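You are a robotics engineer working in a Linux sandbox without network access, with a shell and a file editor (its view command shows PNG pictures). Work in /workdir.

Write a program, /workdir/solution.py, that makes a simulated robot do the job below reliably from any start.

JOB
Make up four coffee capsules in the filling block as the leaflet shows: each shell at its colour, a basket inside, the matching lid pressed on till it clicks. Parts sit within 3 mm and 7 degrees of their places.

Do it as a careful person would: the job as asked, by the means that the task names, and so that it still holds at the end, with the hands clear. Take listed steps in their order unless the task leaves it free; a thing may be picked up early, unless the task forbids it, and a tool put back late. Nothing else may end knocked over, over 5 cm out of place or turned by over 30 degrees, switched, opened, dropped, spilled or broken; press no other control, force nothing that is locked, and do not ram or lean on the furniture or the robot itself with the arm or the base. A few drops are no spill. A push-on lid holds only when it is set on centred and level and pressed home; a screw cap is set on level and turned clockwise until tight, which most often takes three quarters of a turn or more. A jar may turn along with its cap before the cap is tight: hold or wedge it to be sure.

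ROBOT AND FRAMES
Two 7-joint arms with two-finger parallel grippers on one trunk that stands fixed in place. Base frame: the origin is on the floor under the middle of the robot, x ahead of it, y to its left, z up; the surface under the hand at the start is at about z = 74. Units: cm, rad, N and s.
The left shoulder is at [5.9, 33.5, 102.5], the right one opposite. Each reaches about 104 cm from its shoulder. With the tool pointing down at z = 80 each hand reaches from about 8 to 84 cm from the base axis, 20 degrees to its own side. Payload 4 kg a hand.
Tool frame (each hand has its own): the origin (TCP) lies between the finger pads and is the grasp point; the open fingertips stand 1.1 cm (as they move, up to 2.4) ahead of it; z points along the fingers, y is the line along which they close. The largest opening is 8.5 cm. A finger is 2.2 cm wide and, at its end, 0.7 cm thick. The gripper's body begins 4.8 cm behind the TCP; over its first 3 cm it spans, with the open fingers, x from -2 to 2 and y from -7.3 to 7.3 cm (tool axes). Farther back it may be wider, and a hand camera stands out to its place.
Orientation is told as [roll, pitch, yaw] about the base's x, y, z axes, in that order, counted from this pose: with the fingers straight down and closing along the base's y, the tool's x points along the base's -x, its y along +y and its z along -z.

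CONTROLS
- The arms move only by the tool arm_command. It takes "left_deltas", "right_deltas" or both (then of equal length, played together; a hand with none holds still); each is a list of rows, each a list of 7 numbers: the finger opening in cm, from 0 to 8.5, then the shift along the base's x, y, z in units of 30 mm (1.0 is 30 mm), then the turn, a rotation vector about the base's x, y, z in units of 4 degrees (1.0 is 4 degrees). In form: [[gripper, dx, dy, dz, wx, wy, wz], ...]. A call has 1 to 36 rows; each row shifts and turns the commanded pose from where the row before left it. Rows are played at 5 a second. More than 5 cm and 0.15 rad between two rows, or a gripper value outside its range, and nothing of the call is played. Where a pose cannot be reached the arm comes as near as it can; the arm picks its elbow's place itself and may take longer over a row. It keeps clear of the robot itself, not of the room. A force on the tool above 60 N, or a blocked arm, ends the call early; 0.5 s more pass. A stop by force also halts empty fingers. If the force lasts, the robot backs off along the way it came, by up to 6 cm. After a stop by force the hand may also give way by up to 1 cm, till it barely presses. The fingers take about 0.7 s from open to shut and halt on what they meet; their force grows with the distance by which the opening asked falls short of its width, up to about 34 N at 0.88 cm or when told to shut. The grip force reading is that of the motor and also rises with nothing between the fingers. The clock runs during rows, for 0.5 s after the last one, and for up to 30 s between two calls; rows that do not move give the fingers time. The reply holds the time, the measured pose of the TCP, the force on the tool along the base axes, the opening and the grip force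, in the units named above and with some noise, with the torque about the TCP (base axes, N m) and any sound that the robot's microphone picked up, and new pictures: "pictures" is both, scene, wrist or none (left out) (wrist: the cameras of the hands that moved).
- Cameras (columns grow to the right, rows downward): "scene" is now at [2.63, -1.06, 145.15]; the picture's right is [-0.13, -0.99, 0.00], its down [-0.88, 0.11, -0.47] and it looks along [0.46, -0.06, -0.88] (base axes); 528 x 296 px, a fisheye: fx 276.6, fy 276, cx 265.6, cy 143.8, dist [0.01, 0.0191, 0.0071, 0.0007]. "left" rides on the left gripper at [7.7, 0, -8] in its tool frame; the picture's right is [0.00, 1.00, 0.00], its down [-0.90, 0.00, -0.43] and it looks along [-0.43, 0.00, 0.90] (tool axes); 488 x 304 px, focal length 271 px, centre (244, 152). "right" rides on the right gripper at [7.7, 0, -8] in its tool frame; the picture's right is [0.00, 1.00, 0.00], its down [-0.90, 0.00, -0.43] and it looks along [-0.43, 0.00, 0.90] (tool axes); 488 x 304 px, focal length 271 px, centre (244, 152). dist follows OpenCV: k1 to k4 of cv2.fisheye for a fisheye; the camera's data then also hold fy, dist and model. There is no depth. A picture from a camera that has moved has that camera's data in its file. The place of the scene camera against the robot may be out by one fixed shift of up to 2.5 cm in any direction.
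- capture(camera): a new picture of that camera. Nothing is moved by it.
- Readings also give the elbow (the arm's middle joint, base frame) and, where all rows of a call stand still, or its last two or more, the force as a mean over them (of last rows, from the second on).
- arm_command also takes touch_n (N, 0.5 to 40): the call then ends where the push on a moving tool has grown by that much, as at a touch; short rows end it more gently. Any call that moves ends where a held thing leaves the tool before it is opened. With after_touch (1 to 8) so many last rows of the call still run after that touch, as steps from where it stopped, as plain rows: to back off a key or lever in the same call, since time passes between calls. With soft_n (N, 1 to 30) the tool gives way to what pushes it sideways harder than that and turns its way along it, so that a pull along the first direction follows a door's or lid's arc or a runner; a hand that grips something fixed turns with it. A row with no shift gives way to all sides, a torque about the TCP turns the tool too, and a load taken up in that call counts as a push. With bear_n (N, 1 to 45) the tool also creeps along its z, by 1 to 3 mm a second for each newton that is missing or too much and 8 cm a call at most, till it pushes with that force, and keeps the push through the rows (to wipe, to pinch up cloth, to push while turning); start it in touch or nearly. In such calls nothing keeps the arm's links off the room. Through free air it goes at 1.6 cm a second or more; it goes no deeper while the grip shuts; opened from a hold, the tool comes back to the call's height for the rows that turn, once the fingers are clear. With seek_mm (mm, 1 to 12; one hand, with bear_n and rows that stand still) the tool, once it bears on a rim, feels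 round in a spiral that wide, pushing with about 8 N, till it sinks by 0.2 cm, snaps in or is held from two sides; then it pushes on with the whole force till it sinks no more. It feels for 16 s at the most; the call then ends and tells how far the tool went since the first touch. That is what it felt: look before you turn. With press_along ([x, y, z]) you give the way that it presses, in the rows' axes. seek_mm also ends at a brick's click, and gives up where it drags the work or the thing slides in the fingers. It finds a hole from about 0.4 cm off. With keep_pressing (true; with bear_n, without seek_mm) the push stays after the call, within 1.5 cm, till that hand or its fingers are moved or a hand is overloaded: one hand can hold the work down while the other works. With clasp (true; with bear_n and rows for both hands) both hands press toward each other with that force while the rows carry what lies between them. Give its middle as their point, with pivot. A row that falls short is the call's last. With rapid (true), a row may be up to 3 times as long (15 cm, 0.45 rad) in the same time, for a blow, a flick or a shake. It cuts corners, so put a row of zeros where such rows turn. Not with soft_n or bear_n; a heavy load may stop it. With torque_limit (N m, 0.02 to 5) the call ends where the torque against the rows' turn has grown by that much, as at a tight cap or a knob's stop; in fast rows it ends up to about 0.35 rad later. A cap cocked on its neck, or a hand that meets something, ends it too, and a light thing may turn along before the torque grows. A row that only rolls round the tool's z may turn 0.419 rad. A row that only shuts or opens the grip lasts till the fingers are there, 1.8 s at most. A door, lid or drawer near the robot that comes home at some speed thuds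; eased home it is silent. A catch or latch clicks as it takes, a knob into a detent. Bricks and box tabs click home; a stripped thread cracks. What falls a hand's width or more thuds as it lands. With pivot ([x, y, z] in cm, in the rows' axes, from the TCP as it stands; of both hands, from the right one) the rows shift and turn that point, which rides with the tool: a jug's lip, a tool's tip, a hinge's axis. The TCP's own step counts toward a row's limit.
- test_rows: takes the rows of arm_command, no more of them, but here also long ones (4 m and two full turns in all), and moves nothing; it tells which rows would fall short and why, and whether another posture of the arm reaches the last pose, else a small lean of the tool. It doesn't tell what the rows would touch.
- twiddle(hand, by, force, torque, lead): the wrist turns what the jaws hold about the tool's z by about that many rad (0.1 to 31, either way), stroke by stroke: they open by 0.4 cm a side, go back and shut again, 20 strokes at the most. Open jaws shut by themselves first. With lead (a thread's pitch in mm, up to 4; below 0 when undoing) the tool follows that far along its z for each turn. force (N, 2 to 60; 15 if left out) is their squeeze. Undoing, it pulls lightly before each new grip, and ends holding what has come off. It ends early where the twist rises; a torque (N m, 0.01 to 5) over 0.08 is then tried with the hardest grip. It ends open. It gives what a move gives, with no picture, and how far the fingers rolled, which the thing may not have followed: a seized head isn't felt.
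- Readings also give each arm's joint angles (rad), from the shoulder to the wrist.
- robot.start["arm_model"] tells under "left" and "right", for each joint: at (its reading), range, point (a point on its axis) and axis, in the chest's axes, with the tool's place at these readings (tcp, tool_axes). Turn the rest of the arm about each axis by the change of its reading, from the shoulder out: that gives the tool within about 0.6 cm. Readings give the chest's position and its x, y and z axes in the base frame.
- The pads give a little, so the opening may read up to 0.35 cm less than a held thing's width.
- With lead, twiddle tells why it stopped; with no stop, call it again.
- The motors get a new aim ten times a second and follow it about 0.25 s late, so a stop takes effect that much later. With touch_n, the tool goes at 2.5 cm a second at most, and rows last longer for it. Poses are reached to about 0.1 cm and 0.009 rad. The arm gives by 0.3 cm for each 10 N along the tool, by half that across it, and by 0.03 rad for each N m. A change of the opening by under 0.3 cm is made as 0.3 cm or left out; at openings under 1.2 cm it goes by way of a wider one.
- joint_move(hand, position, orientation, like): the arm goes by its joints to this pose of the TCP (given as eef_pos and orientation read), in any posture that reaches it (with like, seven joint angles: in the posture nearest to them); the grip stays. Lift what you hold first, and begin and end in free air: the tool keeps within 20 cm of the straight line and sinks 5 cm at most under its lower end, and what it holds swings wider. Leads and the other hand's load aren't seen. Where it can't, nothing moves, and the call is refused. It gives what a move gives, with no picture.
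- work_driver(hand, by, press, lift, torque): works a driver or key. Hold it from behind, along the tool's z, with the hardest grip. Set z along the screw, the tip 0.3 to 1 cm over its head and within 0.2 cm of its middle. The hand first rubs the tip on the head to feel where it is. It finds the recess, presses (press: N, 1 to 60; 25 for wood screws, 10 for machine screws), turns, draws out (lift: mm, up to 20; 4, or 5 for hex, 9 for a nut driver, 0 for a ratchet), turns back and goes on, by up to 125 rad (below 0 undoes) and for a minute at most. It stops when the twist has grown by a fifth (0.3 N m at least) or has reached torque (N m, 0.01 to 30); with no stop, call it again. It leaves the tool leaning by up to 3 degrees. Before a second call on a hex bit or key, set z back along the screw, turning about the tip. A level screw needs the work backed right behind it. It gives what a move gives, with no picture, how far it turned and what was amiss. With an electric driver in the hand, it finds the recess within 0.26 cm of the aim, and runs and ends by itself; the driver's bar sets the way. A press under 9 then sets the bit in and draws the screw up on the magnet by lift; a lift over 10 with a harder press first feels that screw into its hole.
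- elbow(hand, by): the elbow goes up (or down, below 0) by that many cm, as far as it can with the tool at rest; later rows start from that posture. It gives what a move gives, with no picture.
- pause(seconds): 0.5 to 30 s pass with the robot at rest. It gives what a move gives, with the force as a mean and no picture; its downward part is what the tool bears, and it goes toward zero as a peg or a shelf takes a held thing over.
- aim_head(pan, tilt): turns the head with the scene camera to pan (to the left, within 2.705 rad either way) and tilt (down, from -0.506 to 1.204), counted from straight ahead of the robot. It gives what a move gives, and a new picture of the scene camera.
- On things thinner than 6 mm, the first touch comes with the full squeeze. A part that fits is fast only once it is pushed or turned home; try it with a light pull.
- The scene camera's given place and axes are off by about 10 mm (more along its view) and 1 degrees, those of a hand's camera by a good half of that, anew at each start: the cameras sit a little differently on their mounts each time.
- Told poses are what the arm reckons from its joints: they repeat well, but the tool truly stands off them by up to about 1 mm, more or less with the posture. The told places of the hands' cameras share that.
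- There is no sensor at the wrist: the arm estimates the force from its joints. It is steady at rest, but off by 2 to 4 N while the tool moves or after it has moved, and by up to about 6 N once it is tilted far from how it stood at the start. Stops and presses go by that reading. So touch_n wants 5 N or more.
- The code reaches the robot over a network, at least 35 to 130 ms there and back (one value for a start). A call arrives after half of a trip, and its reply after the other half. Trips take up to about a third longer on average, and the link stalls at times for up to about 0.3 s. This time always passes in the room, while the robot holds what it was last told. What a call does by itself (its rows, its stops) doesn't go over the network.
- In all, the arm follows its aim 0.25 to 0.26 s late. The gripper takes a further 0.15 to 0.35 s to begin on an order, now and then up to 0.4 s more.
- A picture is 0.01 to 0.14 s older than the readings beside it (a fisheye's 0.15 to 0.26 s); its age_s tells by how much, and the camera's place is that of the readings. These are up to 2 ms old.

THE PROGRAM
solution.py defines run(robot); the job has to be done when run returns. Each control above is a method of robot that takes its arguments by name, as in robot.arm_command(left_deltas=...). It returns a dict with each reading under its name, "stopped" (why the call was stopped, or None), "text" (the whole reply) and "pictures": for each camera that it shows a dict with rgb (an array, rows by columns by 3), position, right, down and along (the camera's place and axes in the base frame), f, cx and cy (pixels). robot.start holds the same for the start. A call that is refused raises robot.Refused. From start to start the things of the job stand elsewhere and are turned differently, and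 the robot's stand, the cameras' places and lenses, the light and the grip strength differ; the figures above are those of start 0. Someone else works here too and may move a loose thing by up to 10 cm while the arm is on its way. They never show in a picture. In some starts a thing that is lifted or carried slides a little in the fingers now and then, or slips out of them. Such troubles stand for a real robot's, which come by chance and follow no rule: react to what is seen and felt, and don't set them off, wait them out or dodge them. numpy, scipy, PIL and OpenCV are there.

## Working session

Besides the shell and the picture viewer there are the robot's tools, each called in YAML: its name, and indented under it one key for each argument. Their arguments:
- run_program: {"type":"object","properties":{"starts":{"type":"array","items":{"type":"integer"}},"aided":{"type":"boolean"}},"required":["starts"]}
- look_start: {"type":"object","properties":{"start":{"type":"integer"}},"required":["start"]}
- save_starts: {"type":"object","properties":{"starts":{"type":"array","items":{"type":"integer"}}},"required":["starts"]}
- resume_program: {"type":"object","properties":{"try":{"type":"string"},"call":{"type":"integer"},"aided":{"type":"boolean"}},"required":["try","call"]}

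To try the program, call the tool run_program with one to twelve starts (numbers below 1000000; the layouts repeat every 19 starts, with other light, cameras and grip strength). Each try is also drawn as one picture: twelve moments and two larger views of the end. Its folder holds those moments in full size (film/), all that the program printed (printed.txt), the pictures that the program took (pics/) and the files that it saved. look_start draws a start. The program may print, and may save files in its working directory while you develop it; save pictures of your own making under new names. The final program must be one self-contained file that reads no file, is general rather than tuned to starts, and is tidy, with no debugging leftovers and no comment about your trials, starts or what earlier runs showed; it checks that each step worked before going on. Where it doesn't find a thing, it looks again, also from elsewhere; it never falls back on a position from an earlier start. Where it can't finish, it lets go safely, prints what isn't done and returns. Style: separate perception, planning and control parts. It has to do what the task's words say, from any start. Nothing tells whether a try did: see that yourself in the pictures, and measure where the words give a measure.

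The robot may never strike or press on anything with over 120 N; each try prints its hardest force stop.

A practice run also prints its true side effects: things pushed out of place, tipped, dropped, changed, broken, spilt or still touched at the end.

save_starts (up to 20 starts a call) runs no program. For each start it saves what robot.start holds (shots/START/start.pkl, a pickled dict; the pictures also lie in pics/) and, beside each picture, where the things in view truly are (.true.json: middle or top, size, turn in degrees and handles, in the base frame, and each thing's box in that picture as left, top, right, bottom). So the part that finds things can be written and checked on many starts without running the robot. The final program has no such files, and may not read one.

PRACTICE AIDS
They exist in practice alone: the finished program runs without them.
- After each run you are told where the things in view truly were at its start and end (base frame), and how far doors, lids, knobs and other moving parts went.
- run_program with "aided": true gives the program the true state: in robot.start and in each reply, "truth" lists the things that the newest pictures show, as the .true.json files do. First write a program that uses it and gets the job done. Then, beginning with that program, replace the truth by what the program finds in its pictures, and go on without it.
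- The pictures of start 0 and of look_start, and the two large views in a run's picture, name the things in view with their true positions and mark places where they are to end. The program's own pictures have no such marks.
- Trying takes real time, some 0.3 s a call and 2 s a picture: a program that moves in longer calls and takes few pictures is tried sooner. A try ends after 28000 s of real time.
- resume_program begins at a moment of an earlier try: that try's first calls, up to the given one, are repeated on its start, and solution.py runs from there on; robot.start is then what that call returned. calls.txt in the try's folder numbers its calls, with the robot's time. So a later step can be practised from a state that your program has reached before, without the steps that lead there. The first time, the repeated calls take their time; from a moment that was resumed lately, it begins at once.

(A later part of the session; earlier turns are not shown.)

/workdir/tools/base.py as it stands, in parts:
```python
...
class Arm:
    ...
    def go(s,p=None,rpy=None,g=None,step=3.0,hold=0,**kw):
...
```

View /workdir/view/a.png

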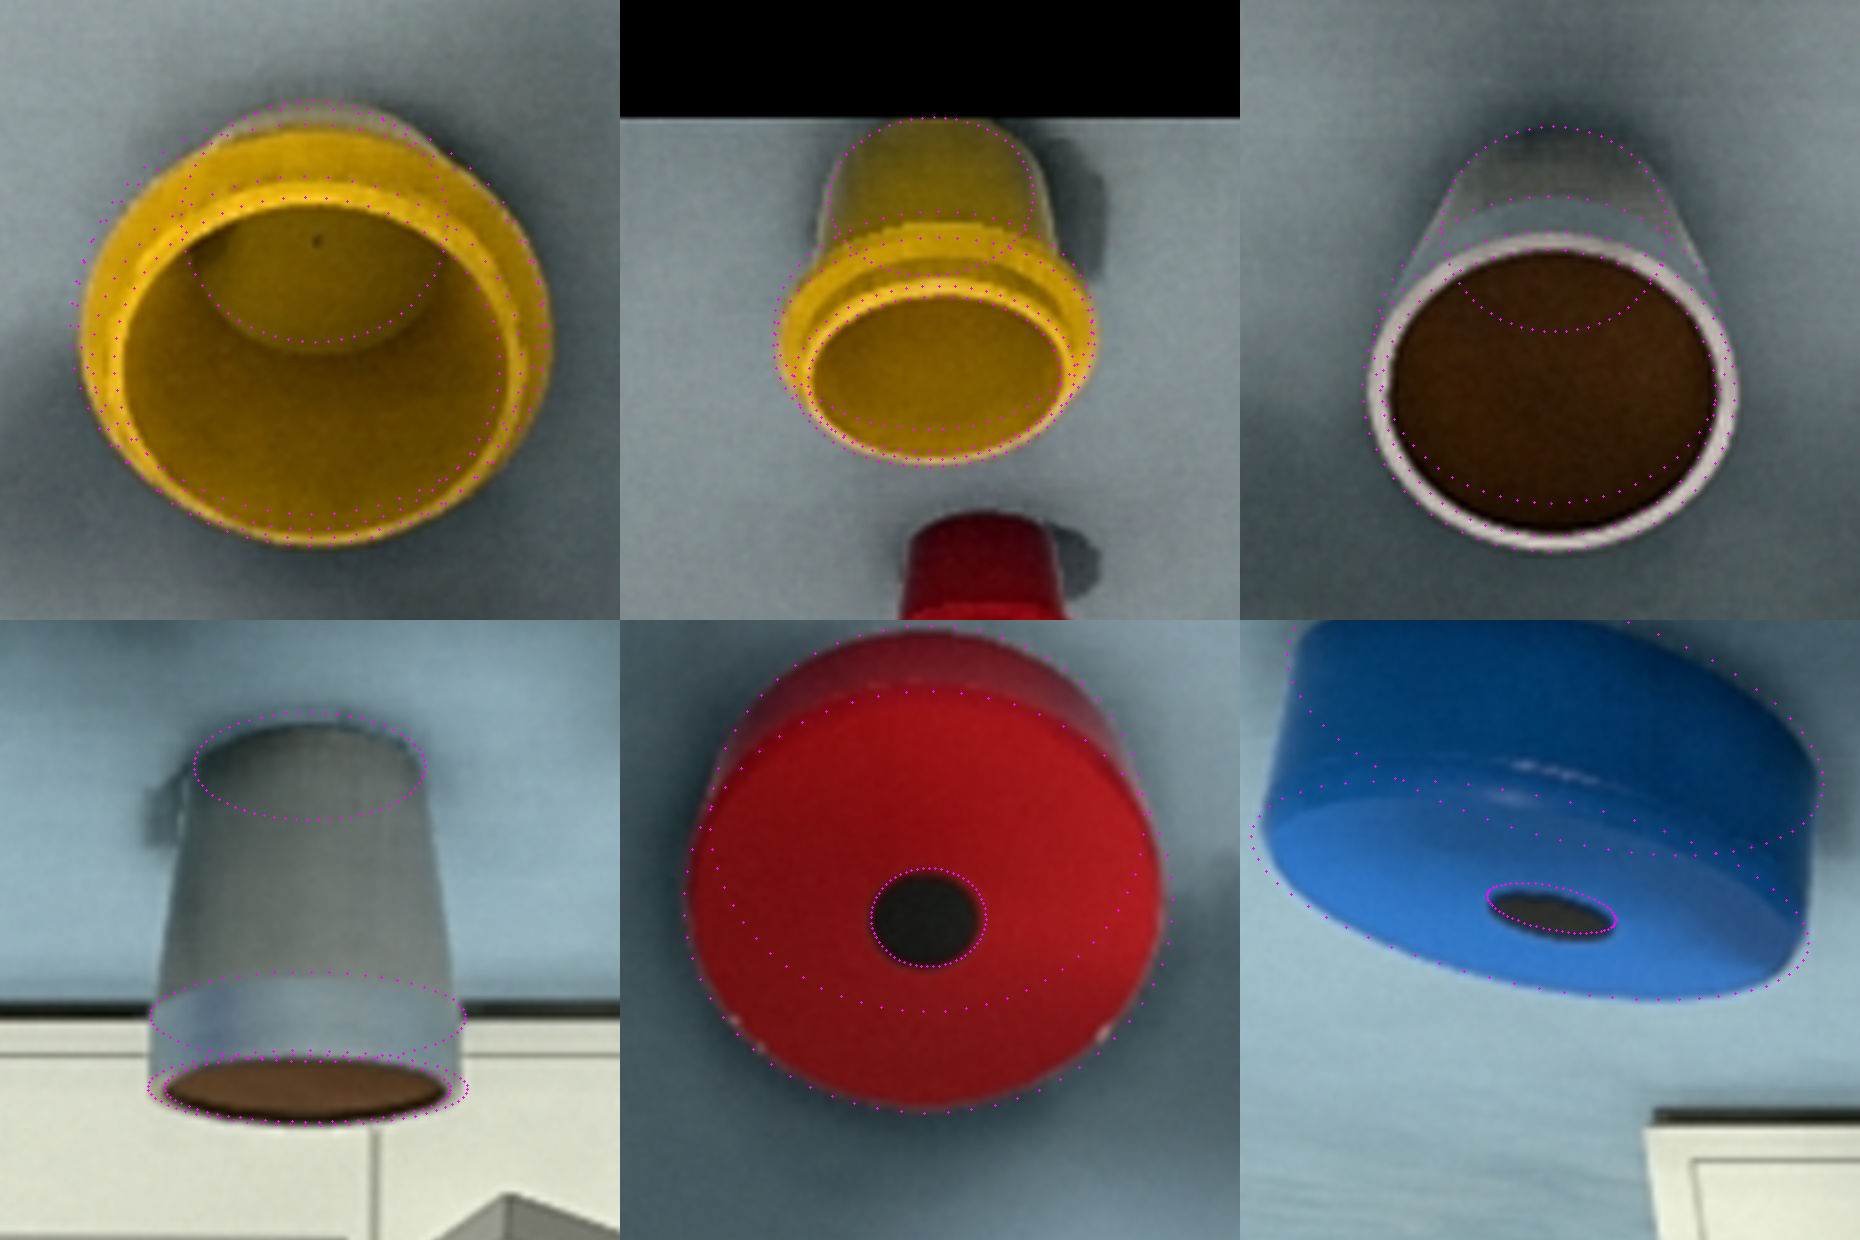

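```bash
cd /workdir; cat tools/base.py > solution.py; cat >> solution.py <<'E'
def run(robot):
    L=Arm(robot,'left');R=Arm(robot,'right');log=[]
    def say(tag,a,rep,names=()):
        s=a.side;log.append((tag,rep))
        extra=[l for l in rep['text'].split('\n') if not l.startswith(('time','left_','right_','chest','head','left joints','right joints'))]
        print(tag,rep[s+'_eef_pos'],'F',rep[s+'_contact_force'],'gap',rep[s+'_finger_gap'],rep[s+'_gripper_force'],rep['stopped'],extra,[(t['centre'],t['tilt'],t['foot_top_z']) for t in rep['truth'] if t['name'] in names and np.hypot(*(np.array(t['centre'])-rep[s+'_eef_pos'])[:2])<4])
    for g in (8.5,6.5,5.0,3.8,0):
        L.go([42,36,78],[0,0,0],g=g,hold=3)
        say('tip%g'%g,L,L.go([42,36,74],step=.15,touch_n=6))
    L.go([42,36,86],g=6.6)
    a=np.radians(-91.4);u=np.array([np.cos(a),np.sin(a)]);w=np.array([-u[1],u[0]]);P=np.array([53.6,1.9])-3.75*u+0.3*w
    def one(A,name,xy,zg,gopen,gshut,zend,touch):
        N=(name,)
        A.go([*xy,88],[0,0,0],g=gopen)
        say('down',A,A.go([*xy,zg],step=1.5,hold=1,pictures='wrist'),N)
        say('grip',A,A.go(g=gshut,hold=3,pictures='wrist'),N)
        say('lift',A,A.go([*xy,89],pictures='wrist'),N)
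        say('over',A,A.go([*P,88],pictures='wrist'),N)
        say('over2',A,A.go([*P,zend+3],hold=1,pictures='wrist'),N)
        say('over3',A,A.go([*P,zend+3],hold=1),N)
        say('in',A,A.go([*P,zend-1],step=.2,touch_n=touch,pictures='wrist'),N)
    one(L,'yellow capsule shell',[56.2,26.1],78.5,6.6,4.8,79.5,7)
    say('open',L,L.go(g=6.0,hold=3));say('up',L,L.go([*P,87],pictures='wrist'),('yellow capsule shell',))
    one(L,'filled coffee basket',[63.5,1.9],79.8,5.5,3.5,81,7)
    say('open',L,L.go(g=4.9,hold=3));say('up',L,L.go([*P,87],pictures='wrist'),('filled coffee basket',))
    L.go([40,35,95])
    one(R,'yellow capsule lid',[64.7,-33.1],76.6,6.6,0,81,7)
    for i in range(5):
        say('press',R,R.go(R.p+[0,0,-.35],step=.1,hold=2,pictures='wrist'),('yellow capsule lid',))
        if R.last['right_contact_force'][2]>35: break
    say('open',R,R.go(g=6.0,hold=3));say('up',R,R.go([*P,87],pictures='wrist'),('yellow capsule lid','yellow capsule shell','filled coffee basket'))
    pickle.dump(log,open('log.pkl','wb'))
E
```

```text
(no output)
```

run_program:
  starts: [0]
  aided: true

```text
start 0: the program ran to its end; ended at 100 s after 47 calls; force stops 0; side effects: none; picture: runs/005_start0/film.png
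truly, at the start (base frame, cm): filling block middle [53.6, 1.9, 75.7], turned -91.0 degrees; red capsule shell middle [67.4, 27.6, 75.8], turned -67.0 degrees; filled coffee basket middle [70.4, 11.2, 76.2], turned -30.0 degrees; yellow capsule shell middle [56.2, 26.1, 75.8], turned -11.0 degrees; filled coffee basket middle [63.5, 1.9, 76.2], turned 45.0 degrees; green capsule shell middle [56.1, 37.7, 75.8], turned -93.0 degrees; filled coffee basket middle [72.8, -2.4, 76.2], turned -63.0 degrees; blue capsule shell middle [37.5, 24.2, 75.8], turned 18.0 degrees; filled coffee basket middle [70.2, -14.5, 76.2], turned -112.0 degrees; red capsule lid middle [53.6, -27.8, 75.0], turned 85.0 degrees; yellow capsule lid middle [64.7, -33.1, 75.0], turned 121.0 degrees; green capsule lid middle [37.8, -19.7, 75.0], turned -91.0 degrees; blue capsule lid middle [67.3, -22.3, 75.0], turned -48.0 degrees
truly, at the end (base frame, cm): filling block middle [53.6, 1.9, 75.7], turned -92.0 degrees; red capsule shell middle [67.4, 27.6, 75.8], turned -67.0 degrees; filled coffee basket middle [70.4, 11.2, 76.2], turned -30.0 degrees; yellow capsule shell middle [54.1, 5.6, 77.4], turned -15.0 degrees; filled coffee basket middle [54.1, 5.7, 78.0], turned 44.0 degrees; green capsule shell middle [56.1, 37.7, 75.8], turned -93.0 degrees; filled coffee basket middle [72.8, -2.4, 76.2], turned -63.0 degrees; blue capsule shell middle [37.5, 24.2, 75.8], turned 18.0 degrees; filled coffee basket middle [70.2, -14.5, 76.2], turned -112.0 degrees; red capsule lid middle [53.6, -27.8, 75.0], turned 85.0 degrees; yellow capsule lid middle [54.0, 5.6, 79.6], turned 122.0 degrees; green capsule lid middle [37.8, -19.7, 75.0], turned -91.0 degrees; blue capsule lid middle [67.3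, -22.3, 75.0], turned -48.0 degrees; leaflet middle [89.0, -5.9, 87.3], turned -88.0 degrees
d; the commanded pose now lies on the row's line, as far along as the tool got ["stopped in row 14 (left hand): the force on the tool changed by as much as was asked; the commanded pose now lies on the row's line, as far along as the tool got"] [([53.8, 5.7, 78.0], 0, [75.9, 80.2])]
open [54.02, 5.68, 81.84] F [1.7, 0.9, 1.7] gap 4.95 0.0 None [] []
up [54.02, 5.68, 87.01] F [1.8, 0.0, -0.3] gap 4.95 0.0 None [] [([53.8, 5.7, 78.0], 0, [75.9, 80.2])]
down [64.67, -33.12, 76.65] F [-0.3, 0.6, 1.1] gap 6.64 0.1 None [] [([64.7, -33.1, 75.0], 0, [74.0, 75.9])]
grip [64.68, -33.12, 76.68] F [-0.4, 0.6, 1.0] gap 5.04 33.1 None [] [([64.7, -33.1, 75.0], 0, [74.0, 76.0])]
lift [64.68, -33.13, 88.9] F [0.0, -0.2, 1.2] gap 5.04 33.3 None [] [([64.7, -33.2, 87.2], 0, [86.2, 88.2])]
over [54.13, 5.58, 88.04] F [-0.4, -1.1, -1.0] gap 5.04 34.1 None [] [([54.2, 5.6, 86.3], 0, [85.4, 87.3])]
over2 [53.86, 5.69, 84.05] F [0.8, 1.0, 0.0] gap 5.04 33.2 None [] [([53.9, 5.7, 82.4], 0, [81.4, 83.3])]
over3 [54.0, 5.7, 83.98] F [0.1, 1.2, -0.6] gap 5.04 33.6 None [] [([54.0, 5.7, 82.3], 0, [81.3, 83.3])]
STOP stopped in row 17 (right hand): the force on the tool changed by as much as was asked; the commanded pose now lies on the row's line, as far along as the tool got
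in [54.1, 5.67, 81.46] F [-0.6, 0.1, -0.1] gap 5.04 33.8 stopped in row 17 (right hand): the force on the tool changed by as much as was asked; the commanded pose now lies on the row's line, as far along as the tool got ["stopped in row 17 (right hand): the force on the tool changed by as much as was asked; the commanded pose now lies on the row's line, as far along as the tool got"] [([54.1, 5.6, 79.8], 0, [78.8, 80.7])]
press [54.1, 5.69, 81.43] F [-1.8, -1.1, 5.5] gap 5.04 34.0 None [] [([54.1, 5.7, 79.7], 0, [78.8, 80.7])]
press [54.1, 5.71, 81.42] F [-3.0, -2.3, 10.1] gap 5.04 33.5 None [] [([54.1, 5.7, 79.7], 0, [78.7, 80.7])]
press [54.06, 5.73, 81.38] F [-4.1, -3.4, 14.6] gap 5.04 33.4 None [] [([54.1, 5.7, 79.7], 0, [78.7, 80.7])]
press [54.04, 5.7, 81.29] F [-5.5, -4.6, 19.0] gap 5.04 33.8 None ['heard: snap'] [([54.1, 5.7, 79.6], 0, [78.6, 80.6])]
press [54.04, 5.71, 81.29] F [-6.9, -6.0, 23.5] gap 5.04 33.7 None [] [([54.1, 5.7, 79.6], 0, [78.6, 80.6])]
open [54.11, 5.68, 81.23] F [-0.3, 1.1, -1.6] gap 6.05 0.0 None [] []
up [53.91, 5.62, 85.42] F [2.0, -0.7, -0.6] gap 6.05 0.2 None [] [([54.1, 5.6, 77.4], 0, [75.6, 79.2]), ([54.1, 5.7, 78.0], 0, [75.9, 80.2]), ([54.0, 5.6, 79.6], 0, [78.7, 80.6])]
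```

```bash
cd /workdir; cat $(ls -d runs/*_start0 | tail -1)/printed.txt | cut -c1-330
```

```text
STOP stopped in row 23 (left hand): the force on the tool changed by as much as was asked; the commanded pose now lies on the row's line, as far along as the tool got
tip8.5 [42.02, 35.93, 75.03] F [0.6, 0.2, 0.6] gap 8.51 0.5 stopped in row 23 (left hand): the force on the tool changed by as much as was asked; the commanded pose now lies on the row's line, as far along as the tool got ["stopped in row 23 (left hand): the force on the tool changed by as much as was asked; the commanded pose n
STOP stopped in row 18 (left hand): the force on the tool changed by as much as was asked; the commanded pose now lies on the row's line, as far along as the tool got
tip6.5 [41.97, 36.04, 75.72] F [1.2, 0.2, 2.3] gap 6.51 0.0 stopped in row 18 (left hand): the force on the tool changed by as much as was asked; the commanded pose now lies on the row's line, as far along as the tool got ["stopped in row 18 (left hand): the force on the tool changed by as much as was asked; the commanded pose n
STOP stopped in row 15 (left hand): the force on the tool changed by as much as was asked; the commanded pose now lies on the row's line, as far along as the tool got
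tip5 [42.06, 35.99, 76.04] F [1.0, 0.3, 1.4] gap 5.04 0.1 stopped in row 15 (left hand): the force on the tool changed by as much as was asked; the commanded pose now lies on the row's line, as far along as the tool got ["stopped in row 15 (left hand): the force on the tool changed by as much as was asked; the commanded pose now
STOP stopped in row 14 (left hand): the force on the tool changed by as much as was asked; the commanded pose now lies on the row's line, as far along as the tool got
tip3.8 [41.97, 35.94, 76.21] F [1.3, 1.0, 1.4] gap 3.85 0.0 stopped in row 14 (left hand): the force on the tool changed by as much as was asked; the commanded pose now lies on the row's line, as far along as the tool got ["stopped in row 14 (left hand): the force on the tool changed by as much as was asked; the commanded pose n
STOP stopped in row 13 (left hand): the force on the tool changed by as much as was asked; the commanded pose now lies on the row's line, as far along as the tool got
tip0 [42.0, 36.02, 76.35] F [1.2, 1.2, 2.3] gap 0.0 24.6 stopped in row 13 (left hand): the force on the tool changed by as much as was asked; the commanded pose now lies on the row's line, as far along as the tool got ["stopped in row 13 (left hand): the force on the tool changed by as much as was asked; the commanded pose now 
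down [56.19, 26.16, 78.58] F [0.7, 0.0, 0.4] gap 6.6 0.0 None [] [([56.2, 26.1, 75.8], 0, [74.0, 77.6])]
grip [56.19, 26.17, 78.6] F [0.9, 0.2, 0.6] gap 4.95 4.0 None [] [([56.2, 26.2, 75.8], 0, [74.0, 77.6])]
lift [56.23, 26.12, 89.06] F [2.4, 0.5, -0.8] gap 4.95 3.8 None [] [([56.3, 26.1, 86.3], 0, [84.4, 88.1])]
over [54.06, 5.57, 87.9] F [1.2, 0.9, 0.5] gap 4.95 4.0 None [] [([54.1, 5.5, 85.1], 0, [83.3, 86.9])]
over2 [53.89, 5.68, 82.47] F [2.2, 0.8, 1.0] gap 4.95 4.3 None [] [([53.9, 5.6, 79.7], 0, [77.9, 81.5])]
over3 [53.99, 5.57, 82.58] F [1.7, 0.4, -0.8] gap 4.95 3.8 None [] [([54.0, 5.5, 79.8], 0, [78.0, 81.6])]
STOP stopped in row 18 (left hand): the held thing left the tool; the commanded pose is now the measured one
in [54.05, 5.55, 79.47] F [0.7, 1.7, 2.4] gap 4.88 2.6 stopped in row 18 (left hand): the held thing left the tool; the commanded pose is now the measured one ['stopped in row 18 (left hand): the held thing left the tool; the commanded pose is now the measured one'] [([54.0, 5.5, 77.4], 0, [75.6, 79.2])]
open [54.05, 5.55, 79.47] F [0.7, 1.6, 1.2] gap 6.07 0.0 None [] []
up [54.03, 5.67, 87.03] F [0.6, -0.7, -0.2] gap 6.07 0.0 None [] [([54.0, 5.5, 77.4], 0, [75.6, 79.2])]
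down [63.64, 1.9, 79.88] F [1.2, 1.1, 0.8] gap 5.48 0.0 None [] [([63.5, 1.9, 76.2], 0, [74.0, 78.3])]
grip [63.65, 1.89, 79.92] F [0.8, 0.9, 3.1] gap 3.87 19.4 None [] [([63.5, 1.9, 76.2], 0, [74.0, 78.3])]
lift [63.35, 1.84, 88.95] F [2.0, 0.2, -0.2] gap 3.87 19.0 None [] [([63.1, 1.8, 85.2], 0, [83.0, 87.3])]
over [54.07, 5.73, 88.05] F [0.5, -0.6, 0.3] gap 3.87 18.4 None [] [([53.9, 5.7, 84.3], 0, [82.1, 86.4])]
over2 [53.98, 5.59, 83.98] F [0.6, 0.3, 0.8] gap 3.87 19.1 None [] [([53.8, 5.5, 80.2], 0, [78.0, 82.3])]
over3 [53.97, 5.64, 83.97] F [0.8, 0.6, 0.6] gap 3.87 18.7 None [] [([53.8, 5.6, 80.2], 0, [78.0, 82.3])]
STOP stopped in row 14 (left hand): the force on the tool changed by as much as was asked; the commanded pose now lies on the row's line, as far along as the tool got
in [54.02, 5.68, 81.84] F [1.4, 1.1, 2.1] gap 3.87 19.7 stopped in row 14 (left hand): the force on the tool changed by as much as was asked; the commanded pose now lies on the row's line, as far along as the tool got ["stopped in row 14 (left hand): the force on the tool changed by as much as was asked; the commanded pose now l
open [54.02, 5.68, 81.84] F [1.7, 0.9, 1.7] gap 4.95 0.0 None [] []
up [54.02, 5.68, 87.01] F [1.8, 0.0, -0.3] gap 4.95 0.0 None [] [([53.8, 5.7, 78.0], 0, [75.9, 80.2])]
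down [64.67, -33.12, 76.65] F [-0.3, 0.6, 1.1] gap 6.64 0.1 None [] [([64.7, -33.1, 75.0], 0, [74.0, 75.9])]
grip [64.68, -33.12, 76.68] F [-0.4, 0.6, 1.0] gap 5.04 33.1 None [] [([64.7, -33.1, 75.0], 0, [74.0, 76.0])]
lift [64.68, -33.13, 88.9] F [0.0, -0.2, 1.2] gap 5.04 33.3 None [] [([64.7, -33.2, 87.2], 0, [86.2, 88.2])]
over [54.13, 5.58, 88.04] F [-0.4, -1.1, -1.0] gap 5.04 34.1 None [] [([54.2, 5.6, 86.3], 0, [85.4, 87.3])]
over2 [53.86, 5.69, 84.05] F [0.8, 1.0, 0.0] gap 5.04 33.2 None [] [([53.9, 5.7, 82.4], 0, [81.4, 83.3])]
over3 [54.0, 5.7, 83.98] F [0.1, 1.2, -0.6] gap 5.04 33.6 None [] [([54.0, 5.7, 82.3], 0, [81.3, 83.3])]
STOP stopped in row 17 (right hand): the force on the tool changed by as much as was asked; the commanded pose now lies on the row's line, as far along as the tool got
in [54.1, 5.67, 81.46] F [-0.6, 0.1, -0.1] gap 5.04 33.8 stopped in row 17 (right hand): the force on the tool changed by as much as was asked; the commanded pose now lies on the row's line, as far along as the tool got ["stopped in row 17 (right hand): the force on the tool changed by as much as was asked; the commanded pose no
press [54.1, 5.69, 81.43] F [-1.8, -1.1, 5.5] gap 5.04 34.0 None [] [([54.1, 5.7, 79.7], 0, [78.8, 80.7])]
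press [54.1, 5.71, 81.42] F [-3.0, -2.3, 10.1] gap 5.04 33.5 None [] [([54.1, 5.7, 79.7], 0, [78.7, 80.7])]
press [54.06, 5.73, 81.38] F [-4.1, -3.4, 14.6] gap 5.04 33.4 None [] [([54.1, 5.7, 79.7], 0, [78.7, 80.7])]
press [54.04, 5.7, 81.29] F [-5.5, -4.6, 19.0] gap 5.04 33.8 None ['heard: snap'] [([54.1, 5.7, 79.6], 0, [78.6, 80.6])]
press [54.04, 5.71, 81.29] F [-6.9, -6.0, 23.5] gap 5.04 33.7 None [] [([54.1, 5.7, 79.6], 0, [78.6, 80.6])]
open [54.11, 5.68, 81.23] F [-0.3, 1.1, -1.6] gap 6.05 0.0 None [] []
up [53.91, 5.62, 85.42] F [2.0, -0.7, -0.6] gap 6.05 0.2 None [] [([54.1, 5.6, 77.4], 0, [75.6, 79.2]), ([54.1, 5.7, 78.0], 0, [75.9, 80.2]), ([54.0, 5.6, 79.6], 0, [78.7, 80.6])]
```

```bash
cd /workdir; df -h . | tail -1; mkdir -p src; cat > src/a0.py <<'E'
import numpy as np, pickle, cv2
from scipy.spatial.transform import Rotation
from collections import namedtuple
Pose=namedtuple('Pose','position yaw lean')
SHOULDER={'left':np.array([5.9,33.5,102.5]),'right':np.array([5.9,-33.5,102.5])}
SIGN={'left':1,'right':-1}
def attitude(yaw,lean): return Rotation.from_euler('yz',[-lean,yaw]).as_matrix()@np.diag([-1.,1,-1])
def tip(g): return np.interp(g,[0,3.85,5,6.5,8.5],[2.35,2.21,2.04,1.72,1.05])
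class Hand:
    def __init__(s,robot,side):
        s.robot,s.side,s.grip=robot,side,8.5;s.yaw=0;s.reply=robot.start;s.resync()
    @property
    def at(s): return np.array(s.reply[s.side+'_eef_pos'])
    @property
    def gap(s): return s.reply[s.side+'_finger_gap']
    def resync(s):
        s.R=Rotation.from_euler('xyz',s.reply[s.side+'_orientation']).as_matrix()@np.diag([-1.,1,-1])
        y=np.arctan2(-s.R[0,1],s.R[1,1]);s.yaw+=(y-s.yaw+np.pi)%(2*np.pi)-np.pi
        s.lean=np.arcsin(s.R[2,0]*-1);s.p=s.at
    def move(s,*poses,step=3.,grip=None,rest=0,**kw):
        if grip is not None:s.grip=grip
        rows=[]
        for q in poses:
            a=np.r_[s.p,s.yaw,s.lean];b=np.r_[q.position,q.yaw,q.lean]
            n=int(max(1,np.ceil(np.linalg.norm((b-a)[:3])/step),np.ceil(np.linalg.norm((b-a)[3:])/.12)))
            for x in np.linspace(a,b,n+1)[1:]:
                R=attitude(*x[3:]);w=Rotation.from_matrix(R@s.R.T).as_rotvec()
                rows.append([float(v) for v in(s.grip,*((x[:3]-s.p)/3),*(w/np.radians(4)))]);s.p,s.R,s.yaw,s.lean=x[:3],R,x[3],x[4]
        rows+=[[float(s.grip),0,0,0,0,0,0]]*rest
        while rows:
            k=dict(kw)
            if len(rows)>36:k.pop('pictures',None)
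            s.reply=s.robot.arm_command(**{s.side+'_deltas':rows[:36]},**k);rows=rows[36:]
            if s.reply['stopped'] or 'out of reach' in s.reply['text']:s.resync();break
        return s.reply
def reach(side,q):
    return np.linalg.norm(q.position-30.95*attitude(q.yaw,q.lean)[:,2]-SHOULDER[side])
def yaw_for(side,xy,lean):
    d=np.array(xy[:2])-SHOULDER[side][:2];a=np.arctan2(d[1],d[0])
    if lean==0: return SIGN[side]*max(0,SIGN[side]*a+.2)
    return a+SIGN[side]*.35
def plan(a,b,pref):
    for lean in np.radians([0,6,12,18]):
        for side in pref:
            if all(27<reach(side,Pose(np.r_[p[:2],86.],yaw_for(side,p,lean),lean))<72 for p in(a,b)): return side,lean
    raise RuntimeError('no plan')
class Rec:
    def __init__(s,robot): s.r=robot;s.start=robot.start;s.Refused=robot.Refused;s.log=[];s.tag='';s.keep('start',{},robot.start)
    def keep(s,name,kw,rep):
        r=dict(rep);r['pictures']={c:{**p,'rgb':cv2.imencode('.png',p['rgb'])[1]} for c,p in rep.get('pictures',{}).items()}
        s.log.append((s.tag,name,kw,r))
    def __getattr__(s,name):
        def f(**kw):
            rep=getattr(s.r,name)(**kw);s.keep(name,kw,rep);return rep
        return f
KIND={'shell':dict(h=3.6,d=5.1,deep=1.6,shut=4.6,seat=75.6),'basket':dict(h=4.3,d=3.87,deep=.9,shut=3.4,seat=75.9),'lid':dict(h=1.95,d=5.05,deep=1.5,shut=0,seat=78.65)}
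def run(robot):
    robot=Rec(robot);out=open('trace.txt','w')
    try: job(robot,out)
    finally: pickle.dump(robot.log,open('log.pkl','wb'));out.close()
def job(robot,out):
    H={s:Hand(robot,s) for s in SIGN};T=[]
    def see(rep):
        for t in rep.get('truth',[]):
            same=[o for o in T if o['name']==t['name']]
            if 'basket' in t['name']:
                same=[o for o in same if abs((o['yaw']-t['yaw']+180)%360-180)<2 and np.hypot(*np.subtract(o['centre'],t['centre'])[:2])<11 or np.hypot(*np.subtract(o['centre'],t['centre'])[:2])<2] or ([cur[0]] if cur and 'basket' in cur[0]['name'] else [])
            if same:
                o=min(same,key=lambda o:np.linalg.norm(np.subtract(o['centre'],t['centre'])))
                if np.linalg.norm(np.subtract(o['centre'],t['centre']))>.6 and not(cur and o is cur[0] and held): print('MOVED',o['name'],o['centre'],t['centre'],t['tilt'],robot.tag,rep['time'])
                o.update(t)
            else:T.append(dict(t))
    cur=[];held=False
    see(robot.start)
    def mv(h,tag,*a,**k):
        robot.tag=tag;rep=h.move(*a,**k);see(rep);s=h.side
        heard=[l for l in rep['text'].split('\n') if l.startswith('heard') or 'reach' in l]
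        rel=(np.round(attitude(h.yaw,0).T@(np.array(cur[0]['centre'])-h.at),2),cur[0]['tilt']) if cur and rep.get('truth') else ''
        print(len(robot.log)-1,rep['time'],tag,s,h.at,'err',np.round(h.at-h.p,2),'F',rep[s+'_contact_force'],'gap',h.gap,rep[s+'_gripper_force'],(rep['stopped'] or '')[:70],heard,rel,rep[s+'_joint angles'],file=out)
        if rep['stopped'] and 'left the tool' in rep['stopped']: print('LOST',tag,h.at,heard)
        return rep
    park=lambda s:Pose(np.array([36,SIGN[s]*48.,100]),SIGN[s]*.7,0)
    for s in H: mv(H[s],'survey',Pose(np.array([42,SIGN[s]*22.+4,110]),0,0),pictures='wrist')
    for s in H: mv(H[s],'park',park(s))
    blk=[t for t in T if 'block' in t['name']][0]
    def pocket(i):
        a=np.radians(blk['yaw']);u=np.array([np.cos(a),np.sin(a)]);return np.array(blk['centre'][:2])+(i-1.5)*7.5*u+.3*np.array([-u[1],u[0]])
    last=None;used=[]
    for kind,K in KIND.items():
      for i,col in enumerate(('red','yellow','green','blue')):
        if kind=='basket': t=min([t for t in T if 'basket' in t['name'] and not any(t is u for u in used)],key=lambda t:np.hypot(*(t['centre'][:2]-pocket(i))))
        else: t=[t for t in T if t['name']==f'{col} capsule {kind}'][0]
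        used.append(t);cur[:]=[t];held=False
        for attempt in range(3):
            nm=f'{col} {kind} '
            if t['tilt']>10: print('TIPPED',nm,t);break
            side,lean=plan(t['centre'],pocket(i),sorted(H,key=lambda s:-SIGN[s]*(t['centre'][1]+pocket(i)[1])));h=H[side]
            if last and last is not h: mv(last,'park',park(last.side))
            last=h;yaw=yaw_for(side,t['centre'],lean)
            def grasp(xy,top,yaw,up=0): return Pose(np.r_[xy[:2],top-K['deep']+up+1.1*abs(np.sin(lean))*.5]-tip(K['d'])*attitude(yaw,lean)[:,2],yaw,lean)
            c0=np.array(t['centre']);top=t['foot_top_z'][1]
            mv(h,nm+'look',grasp(c0,82,yaw,3),grip=K['d']+1.4,pictures='wrist')
            if np.hypot(*(c0-t['centre'])[:2])>.5: continue
            mv(h,nm+'near',grasp(c0,top,yaw,K['deep']+.8),pictures='wrist')
            if np.hypot(*(c0-t['centre'])[:2])>.5: mv(h,nm+'up',grasp(c0,82,yaw,3));continue
            mv(h,nm+'down',grasp(c0,top,yaw),step=.5,touch_n=8)
            mv(h,nm+'shut',grip=K['shut'],rest=3,pictures='wrist');held=True
            carry=81.4+K['h']
            r=mv(h,nm+'lift',grasp(c0,carry,yaw),step=2,pictures='wrist')
            if not r['stopped']:
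                yaw=yaw_for(side,pocket(i),lean)
                r=mv(h,nm+'carry',grasp(pocket(i),carry+1,yaw),pictures='wrist')
            if not r['stopped']:
                goal=pocket(i) if kind=='shell' else np.array([u for u in T if u['name']==f'{col} capsule shell'][0]['centre'][:2])
                d=np.r_[goal-t['centre'][:2],{'shell':77.8,'basket':79.6,'lid':80.6}[kind]-t['foot_top_z'][0]]
                r=mv(h,nm+'align',Pose(h.p+d,yaw,lean),step=1,rest=1,pictures='wrist')
            if not r['stopped']:
                d=np.r_[goal-t['centre'][:2],0];dz=K['seat']-t['foot_top_z'][0]
                r=mv(h,nm+'in',Pose(h.p+d,yaw,lean),Pose(h.p+d+[0,0,dz-(.3 if kind=='lid' else 0)],yaw,lean),step=.3,touch_n=6,pictures='wrist')
                if kind=='lid':
                    r=mv(h,nm+'press',rest=8,bear_n=26,pictures='wrist')
                    if 'snap' not in r['text']: print('NOSNAP',nm)
                    h.resync()
                ok=True
            else: ok=False
            mv(h,nm+'open',grip=K['d']+1,rest=2)
            mv(h,nm+'check',Pose(np.r_[h.p[:2],86.],h.yaw,lean),pictures='wrist')
            held=False
            if ok:break
            print('AFTER DROP',nm,t['centre'],t['tilt'])
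    mv(last,'park',park(last.side))
E
cp src/a0.py solution.py
```

```text
/dev/vda        252G  1.5G   80G   2% /
```

run_program:
  starts: [1,2,3,6]
  aided: true

```text
start 1: the program ran to its end; ended at 244 s after 138 calls; force stops 0; side effects: none; picture: runs/006_start1/film.png
truly, at the start (base frame, cm): filling block middle [59.3, 9.9, 75.7], turned -94.0 degrees; red capsule shell middle [64.7, 36.4, 75.8], turned -80.0 degrees; filled coffee basket middle [74.9, 28.3, 76.2], turned -46.0 degrees; yellow capsule shell middle [46.1, 19.9, 75.8], turned 163.0 degrees; filled coffee basket middle [70.0, 13.9, 76.2], turned 32.0 degrees; green capsule shell middle [77.5, 41.4, 75.8], turned -164.0 degrees; filled coffee basket middle [76.0, 6.4, 76.2], turned -79.0 degrees; blue capsule shell middle [43.7, 33.2, 75.8], turned 80.0 degrees; filled coffee basket middle [69.4, 4.0, 76.2], turned -143.0 degrees; red capsule lid middle [48.2, -16.6, 75.0], turned 15.0 degrees; yellow capsule lid middle [47.8, -26.0, 75.0], turned 126.0 degrees; green capsule lid middle [40.4, -7.7, 75.0], turned 21.0 degrees; blue capsule lid middle [57.8, -12.2, 75.0], turned -171.0 degrees
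truly, at the end (base frame, cm): filling block middle [59.3, 9.9, 75.7], turned -94.0 degrees; red capsule shell middle [60.4, 21.1, 77.4], turned -118.0 degrees; yellow capsule shell middle [59.9, 13.7, 77.4], turned 164.0 degrees; green capsule shell middle [59.4, 6.2, 77.4], turned 162.0 degrees; filled coffee basket middle [59.4, 6.3, 78.0], turned -85.0 degrees; filled coffee basket middle [59.9, 13.6, 78.0], turned -144.0 degrees; red capsule lid middle [60.4, 21.1, 79.6], turned 13.0 degrees; yellow capsule lid middle [59.9, 13.7, 79.6], turned 157.0 degrees; green capsule lid middle [59.4, 6.2, 79.6], turned 22.0 degrees; blue capsule lid middle [58.8, -1.3, 79.6], turned -171.0 degrees
LOST red shell carry [61.56 25.43 86.13] []
AFTER DROP red shell  [63.2, 31.5, 75.8] 0

start 2: the program ran to its end; ended at 253 s after 132 calls; force stops 0; side effects: none; picture: runs/006_start2/film.png
truly, at the start (base frame, cm): filling block middle [51.0, 15.7, 75.7], turned -87.0 degrees; red capsule shell middle [52.2, 36.1, 75.8], turned -2.0 degrees; filled coffee basket middle [62.2, 27.6, 76.2], turned -108.0 degrees; yellow capsule shell middle [36.1, 19.9, 75.8], turned 34.0 degrees; filled coffee basket middle [70.0, 21.8, 76.2], turned -161.0 degrees; green capsule shell middle [62.2, 35.0, 75.8], turned -84.0 degrees; filled coffee basket middle [62.8, 15.3, 76.2], turned -69.0 degrees; blue capsule shell middle [43.4, 43.2, 75.8], turned 16.0 degrees; filled coffee basket middle [63.4, -1.9, 76.2], turned -154.0 degrees; red capsule lid middle [35.0, -18.3, 75.0], turned 18.0 degrees; yellow capsule lid middle [63.7, -16.7, 75.0], turned -4.0 degrees; green capsule lid middle [41.5, -9.1, 75.0], turned -80.0 degrees; blue capsule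 lid middle [56.3, -10.5, 75.0], turned 87.0 degrees; leaflet middle [88.3, 12.9, 87.3], turned -91.0 degrees
truly, at the end (base frame, cm): filling block middle [51.0, 15.7, 75.7], turned -87.0 degrees; red capsule shell middle [50.8, 27.0, 77.4], turned -16.0 degrees; yellow capsule shell middle [51.2, 19.5, 77.4], turned 34.0 degrees; filled coffee basket middle [52.0, 4.5, 78.0], turned -165.0 degrees; green capsule shell middle [51.6, 11.9, 77.4], turned -97.0 degrees; blue capsule shell middle [51.9, 4.5, 77.4], turned -14.0 degrees; red capsule lid middle [50.8, 27.0, 79.6], turned 15.0 degrees; yellow capsule lid middle [51.2, 19.5, 79.8], turned -6.0 degrees; green capsule lid middle [51.6, 11.9, 79.6], turned -79.0 degrees; blue capsule lid middle [51.9, 4.5, 79.6], turned 85.0 degrees
NOSNAP yellow lid

start 3: the program ran to its end; ended at 258 s after 135 calls; force stops 0; side effects: none; picture: runs/006_start3/film.png
truly, at the start (base frame, cm): filling block middle [56.8, 8.6, 75.7], turned -92.0 degrees; red capsule shell middle [59.5, 32.6, 75.8], turned 69.0 degrees; filled coffee basket middle [70.5, 26.2, 76.2], turned 39.0 degrees; yellow capsule shell middle [41.8, 19.6, 75.8], turned 152.0 degrees; filled coffee basket middle [67.8, 15.7, 76.2], turned 148.0 degrees; green capsule shell middle [71.1, 36.5, 75.8], turned -76.0 degrees; filled coffee basket middle [67.1, 8.6, 76.2], turned -68.0 degrees; blue capsule shell middle [59.7, 41.9, 75.8], turned -126.0 degrees; filled coffee basket middle [68.2, -2.1, 76.2], turned -111.0 degrees; red capsule lid middle [58.7, -22.1, 75.0], turned -90.0 degrees; yellow capsule lid middle [54.2, -32.4, 75.0], turned -114.0 degrees; green capsule lid middle [48.8, -14.6, 75.0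], turned 54.0 degrees; blue capsule lid middle [69.1, -12.8, 75.0], turned -98.0 degrees
truly, at the end (base frame, cm): filling block middle [56.8, 8.6, 75.7], turned -92.0 degrees; filled coffee basket middle [56.8, -2.5, 78.0], turned 34.0 degrees; yellow capsule shell middle [57.3, 12.4, 77.4], turned 153.0 degrees; green capsule shell middle [57.1, 5.0, 77.4], turned -90.0 degrees; filled coffee basket middle [57.3, 12.3, 78.0], turned -68.0 degrees; blue capsule shell middle [56.8, -2.6, 77.4], turned -147.0 degrees; filled coffee basket middle [57.1, 5.0, 78.0], turned -111.0 degrees; red capsule lid middle [57.5, 19.9, 79.6], turned -54.0 degrees; yellow capsule lid middle [57.3, 12.4, 79.6], turned -104.0 degrees; green capsule lid middle [57.1, 5.0, 79.6], turned 54.0 degrees; blue capsule lid middle [56.8, -2.6, 79.6], turned -99.0 degrees
MOVED filled coffee basket [67.8, 15.7, 76.2] [73.8, 15.3, 76.2] 0 red basket near 83.8

start 6: the program ran to its end; ended at 253 s after 134 calls; force stops 0; side effects: none; picture: runs/006_start6/film.png
truly, at the start (base frame, cm): filling block middle [57.3, 13.0, 75.7], turned 94.0 degrees; red capsule shell middle [63.9, 36.7, 75.8], turned 20.0 degrees; filled coffee basket middle [71.7, 27.3, 76.2], turned -102.0 degrees; yellow capsule shell middle [51.3, 36.6, 75.8], turned 86.0 degrees; filled coffee basket middle [69.8, 20.2, 76.2], turned -54.0 degrees; green capsule shell middle [72.2, 48.3, 75.8], turned 111.0 degrees; filled coffee basket middle [67.9, 7.6, 76.2], turned -40.0 degrees; blue capsule shell middle [37.1, 40.5, 75.8], turned 139.0 degrees; filled coffee basket middle [73.0, -1.2, 76.2], turned -170.0 degrees; red capsule lid middle [53.4, -10.9, 75.0], turned 85.0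 degrees; yellow capsule lid middle [47.7, -18.7, 75.0], turned -33.0 degrees; green capsule lid middle [45.9, 6.3, 75.0], turned -30.0 degrees; blue capsule lid middle [63.5, -13.0, 75.0], turned -36.0 degrees; leaflet middle [89.5, 15.2, 87.3], turned -96.0 degrees
truly, at the end (base frame, cm): filling block middle [57.3, 13.0, 75.7], turned 94.0 degrees; yellow capsule shell middle [57.3, 9.3, 77.4], turned 72.0 degrees; green capsule shell middle [56.8, 16.7, 77.4], turned 86.0 degrees; blue capsule shell middle [56.3, 24.2, 77.4], turned 116.0 degrees; red capsule lid middle [57.9, 1.8, 79.6], turned 81.0 degrees; yellow capsule lid middle [57.3, 9.3, 79.6], turned -33.0 degrees; green capsule lid middle [56.8, 16.7, 79.6], turned -32.0 degrees; blue capsule lid middle [56.3, 24.2, 79.6], turned -4.0 degrees
MOVED yellow capsule shell [51.3, 36.6, 75.8] [57.4, 35.6, 75.8] 0 yellow shell near 30.6
MOVED yellow capsule shell [57.4, 35.6, 75.8] [60.7, 35.0, 75.8] 0 yellow shell up 31.7
```

```bash
cd /workdir; head -24 runs/006_start1/trace.txt | cut -c1-200 | sed 's/ \[[-0-9., ]*\]$//' ; echo; grep "yellow lid" runs/006_start2/trace.txt| cut -c1-250;  grep "red lid" runs/006_start2/trace.txt| tail -5| cut -c1-250; grep "yellow shell" runs/006_start6/trace.txt | head -4 | cut -c1-200
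```

```text
1 1.0 survey left [ 42.01  26.08 109.97] err [ 0.01  0.08 -0.03] F [0.2, -0.5, -1.0] gap 8.52 0.1  [] 
2 2.2 survey right [ 41.97 -18.03 110.08] err [-0.03 -0.03  0.08] F [1.2, -0.8, -1.4] gap 8.52 0.1  [] 
3 4.6 park left [ 35.98  48.06 100.01] err [-0.02  0.06  0.01] F [-0.3, -1.1, -0.2] gap 8.52 0.0  [] 
4 7.3 park right [ 35.9  -48.1   99.99] err [-0.1  -0.1  -0.01] F [-1.5, 0.4, 1.0] gap 8.52 0.0  [] 
5 10.3 red shell look left [64.66 36.31 85.3 ] err [-0.04 -0.09 -0.12] F [-0.5, -1.2, -0.2] gap 6.52 0.1  [] (array([-0.06,  0.08,  9.5 ]), 0)
6 11.5 red shell near left [64.64 36.27 80.36] err [-0.06 -0.13 -0.06] F [0.1, -0.2, -0.9] gap 6.52 0.1  [] (array([-0.09,  0.11,  4.56]), 0)
7 13.0 red shell down left [64.67 36.3  77.92] err [-0.03 -0.1  -0.1 ] F [-0.5, -1.5, 0.9] gap 6.52 0.1  [] (array([-0.05,  0.09,  2.12]), 0)
8 14.6 red shell shut left [64.62 36.34 78.  ] err [-0.08 -0.06 -0.02] F [-0.4, -1.3, 0.6] gap 4.96 12.1  [] (array([-0.07, -0.06,  2.2 ]), 0)
9 16.0 red shell lift left [64.63 36.37 85.37] err [-0.07 -0.03 -0.05] F [-0.3, -0.3, -1.3] gap 4.96 11.8  [] (array([-0.05, -0.09,  2.17]), 0)
10 17.4 red shell carry left [61.56 25.43 86.13] err [0. 0. 0.] F [-0.7, -1.3, -0.5] gap 4.6 0.0 stopped in row 5 (left hand): the held thing left the tool; the comman [] (array([-2.07,  5.94, 10.33])
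11 18.8 red shell open left [61.57 25.46 86.13] err [0.01 0.03 0.  ] F [-0.7, -1.4, -0.5] gap 6.12 0.0  [] (array([-2.05,  5.91, 10.33]), 0)
12 19.6 red shell check left [61.58 25.43 86.  ] err [0.02 0.   0.  ] F [-0.6, -1.8, -0.4] gap 6.08 0.1  [] (array([-2.05,  5.94, 10.2 ]), 0)
13 20.8 red shell look left [63.21 31.49 85.4 ] err [ 0.01 -0.01 -0.02] F [-0.2, -2.0, 0.2] gap 6.48 0.0  [] (array([0.01, 0.01, 9.6 ]), 0)
14 21.8 red shell near left [63.25 31.44 80.49] err [ 0.05 -0.06  0.07] F [0.3, -1.2, 1.1] gap 6.52 0.1  [] (array([0.04, 0.07, 4.69]), 0)
15 23.3 red shell down left [63.18 31.49 77.97] err [-0.02 -0.01 -0.05] F [-0.4, -2.0, 0.9] gap 6.48 0.1  [] (array([-0.02,  0.01,  2.17]), 0)
16 24.9 red shell shut left [63.19 31.49 78.01] err [-0.01 -0.01 -0.01] F [-0.4, -1.7, 1.7] gap 4.96 11.3  [] (array([-0.11, -0.01,  2.21]), 0)
17 26.3 red shell lift left [63.19 31.5  85.49] err [-0.01  0.    0.07] F [-0.5, -0.8, -1.8] gap 4.96 12.0  [] (array([-0.01, -0.  ,  2.19]), 0)
18 27.7 red shell carry left [60.45 21.1  86.49] err [ 0.07 -0.    0.07] F [-0.1, -0.9, -0.9] gap 4.96 11.4  [] (array([-0.05, -0.1 ,  2.19]), 0)
19 29.5 red shell align left [60.29 21.12 81.84] err [ 0.02 -0.08  0.02] F [-1.2, -1.6, -0.2] gap 4.96 11.4  [] (array([-0.11, -0.02,  2.24]), 0)
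20 31.9 red shell in left [60.26 21.18 79.63] err [ 0.01 -0.03  0.01] F [-0.7, 0.1, 0.4] gap 4.96 12.3  [] (array([-0.04, -0.08,  2.23]), 0)
21 33.3 red shell open left [60.26 21.17 79.63] err [ 0.01 -0.04  0.01] F [-0.5, 0.0, 0.1] gap 6.08 0.1  [] (array([-0.04, -0.07,  2.23]), 0)
22 34.4 red shell check left [60.3  21.23 86.02] err [0.05 0.02 0.02] F [0.1, -1.6, -0.6] gap 6.08 0.1  [] (array([ 0.  , -0.13,  8.62]), 0)
23 36.0 yellow shell look left [46.13 19.86 85.46] err [ 0.03 -0.04  0.04] F [0.0, -0.3, 0.1] gap 6.48 0.1  [] (array([0.03, 0.04, 9.66]), 0)
24 37.0 yellow shell near left [46.07 19.83 80.41] err [-0.03 -0.07 -0.01] F [0.0, -0.6, 0.5] gap 6.48 0.1  [] (array([-0.03,  0.07,  4.61]), 0)

97 175.4 yellow lid look right [ 63.69 -16.74  85.68] err [-0.01 -0.04  0.15] F [2.2, -2.2, -1.5] gap 6.51 0.2  [] (array([-1.000e-02,  4.000e-02,  1.068e+01]), 0) [0.073, 0.892, -0.421, 1.166, 0.353, 1.148, 2.648]
98 177.3 yellow lid near right [ 63.71 -16.65  78.75] err [0.01 0.05 0.02] F [0.8, -1.6, -0.8] gap 6.51 0.0  [] (array([ 0.01, -0.05,  3.75]), 0) [0.08, 0.981, -0.4, 1.222, 0.387, 1.011, 2.62]
99 178.9 yellow lid down right [ 63.67 -16.66  76.45] err [-0.03  0.04  0.02] F [1.7, -1.5, -0.9] gap 6.51 0.1  [] (array([-0.03, -0.04,  1.45]), 0) [0.094, 1.009, -0.37, 1.236, 0.379, 0.96, 2.625]
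100 180.9 yellow lid shut right [ 63.67 -16.66  76.5 ] err [-0.03  0.04  0.07] F [2.0, -1.1, -0.4] gap 5.08 33.6  [] (array([-0.03,  0.06,  1.5 ]), 0) [0.094, 1.007, -0.37, 1.236, 0.379, 0.962, 2.625]
101 182.3 yellow lid lift right [ 63.68 -16.72  83.93] err [-0.02 -0.02  0.05] F [1.0, -1.2, -3.0] gap 5.08 34.0  [] (array([-0.02,  0.02,  1.53]), 0) [0.08, 0.911, -0.407, 1.182, 0.353, 1.114, 2.646]
102 185.6 yellow lid carry right [51.1  19.41 84.96] err [-0.   -0.05  0.08] F [3.4, 0.2, -2.7] gap 5.08 33.9  [] (array([0.  , 0.09, 1.56]), 0) [0.764, 1.15, -0.382, 0.59, 0.351, 1.433, 2.169]
103 186.8 yellow lid align right [51.12 19.47 83.07] err [0.02 0.01 0.09] F [1.7, -0.1, -2.4] gap 5.08 33.2  [] (array([0.02, 0.03, 1.47]), 0) [0.763, 1.168, -0.38, 0.616, 0.354, 1.393, 2.162]
104 189.2 yellow lid in right [51.1  19.5  81.24] err [-0.    0.04  0.51] F [1.7, 0.3, 2.9] gap 5.08 34.1  [] (array([0.  , 0.1 , 1.54]), 0) [0.759, 1.182, -0.377, 0.642, 0.358, 1.351, 2.157]
105 191.4 yellow lid press right [51.27 19.48 80.65] err [ 0.17  0.02 -0.08] F [-3.1, -8.2, 26.4] gap 5.04 33.7  [] (array([0.07, 0.02, 0.95]), 0) [0.759, 1.187, -0.374, 0.653, 0.363, 1.33, 2.152]
106 193.2 yellow lid open right [51.32 19.49 80.56] err [ 0.05  0.01 -0.09] F [0.1, 0.6, -0.7] gap 6.07 0.1  [] (array([0.12, 0.01, 0.76]), 0) [0.759, 1.187, -0.374, 0.654, 0.363, 1.33, 2.152]
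107 194.2 yellow lid check right [51.08 19.42 84.04] err [-0.19 -0.06 -1.96] F [3.2, 0.3, -1.7] gap 6.05 0.0  [] (array([-0.12,  0.08,  4.24]), 0) [0.764, 1.175, -0.384, 0.567, 0.346, 1.445, 2.175]
91 160.3 red lid align left [50.84 26.87 83.13] err [-0.07 -0.08  0.05] F [-0.4, 0.9, -0.5] gap 5.08 33.6  [] (array([0.13, 0.14, 1.63]), 0) [-0.415, 0.806, -0.895, 1.772, 0.766, 0.949, 2.276]
92 163.1 red lid in left [50.86 26.82 81.35] err [0. 0. 0.] F [1.0, 1.0, -0.9] gap 5.08 33.5 stopped in row 9 (left hand): the force on the tool changed by as much [] (array([0.06, 0.08, 1.55]), 0) [-0.4, 0.833, -0.867, 1.785, 0.796, 0.911, 2.253]
93 165.3 red lid press left [51.01 26.85 80.46] err [ 0.15  0.03 -0.89] F [-4.0, -0.1, 25.2] gap 4.99 33.3  ['heard: snap'] (array([0.21, 0.06, 0.86]), 0) [-0.391, 0.846, -0.85, 1.792, 0.817, 0.887, 2.239]
94 167.5 red lid open left [50.98 26.92 80.52] err [-0.03  0.07  0.06] F [-0.4, 0.6, -0.6] gap 6.05 0.0  [] (array([0.17, 0.09, 0.92]), 0) [-0.393, 0.843, -0.852, 1.794, 0.815, 0.887, 2.241]
95 168.5 red lid check left [50.85 26.91 84.71] err [-0.16  0.06 -1.29] F [0.7, 1.3, -0.1] gap 6.05 0.1  [] (array([0.04, 0.09, 5.11]), 0) [-0.429, 0.787, -0.918, 1.747, 0.731, 0.993, 2.309]
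15 29.6 yellow shell look left [51.3  36.63 85.31] err [ 0.    0.03 -0.11] F [-0.5, -1.5, -1.6] gap 6.54 0.1  [] (array([ 0.01, -0.03,  9.51]), 0) [-0.733, 0.895, -1.138, 1.74, 0.899, 1.124, 2.178]
16 30.6 yellow shell near left [51.28 36.53 80.26] err [-0.02 -0.07 -0.16] F [-2.0, 0.2, -0.7] gap 6.54 0.0  [] (array([-5.65, -2.52,  4.46]), 0) [-0.693, 0.963, -1.054, 1.784, 0.986, 1.026, 2.115]
17 31.7 yellow shell up left [51.3  36.55 85.29] err [ 0.   -0.05 -0.13] F [-1.7, 0.3, -2.3] gap 6.54 0.1  [] (array([-8.65, -3.99,  9.49]), 0) [-0.731, 0.897, -1.141, 1.74, 0.904, 1.127, 2.169]
18 33.1 yellow shell look left [60.67 34.92 85.21] err [-0.03 -0.08 -0.21] F [-2.0, 0.4, -0.3] gap 6.54 0.0  [] (array([-0.05,  0.07,  9.41]), 0) [-0.543, 1.023, -1.08, 1.375, 0.901, 1.281, 2.325]
```

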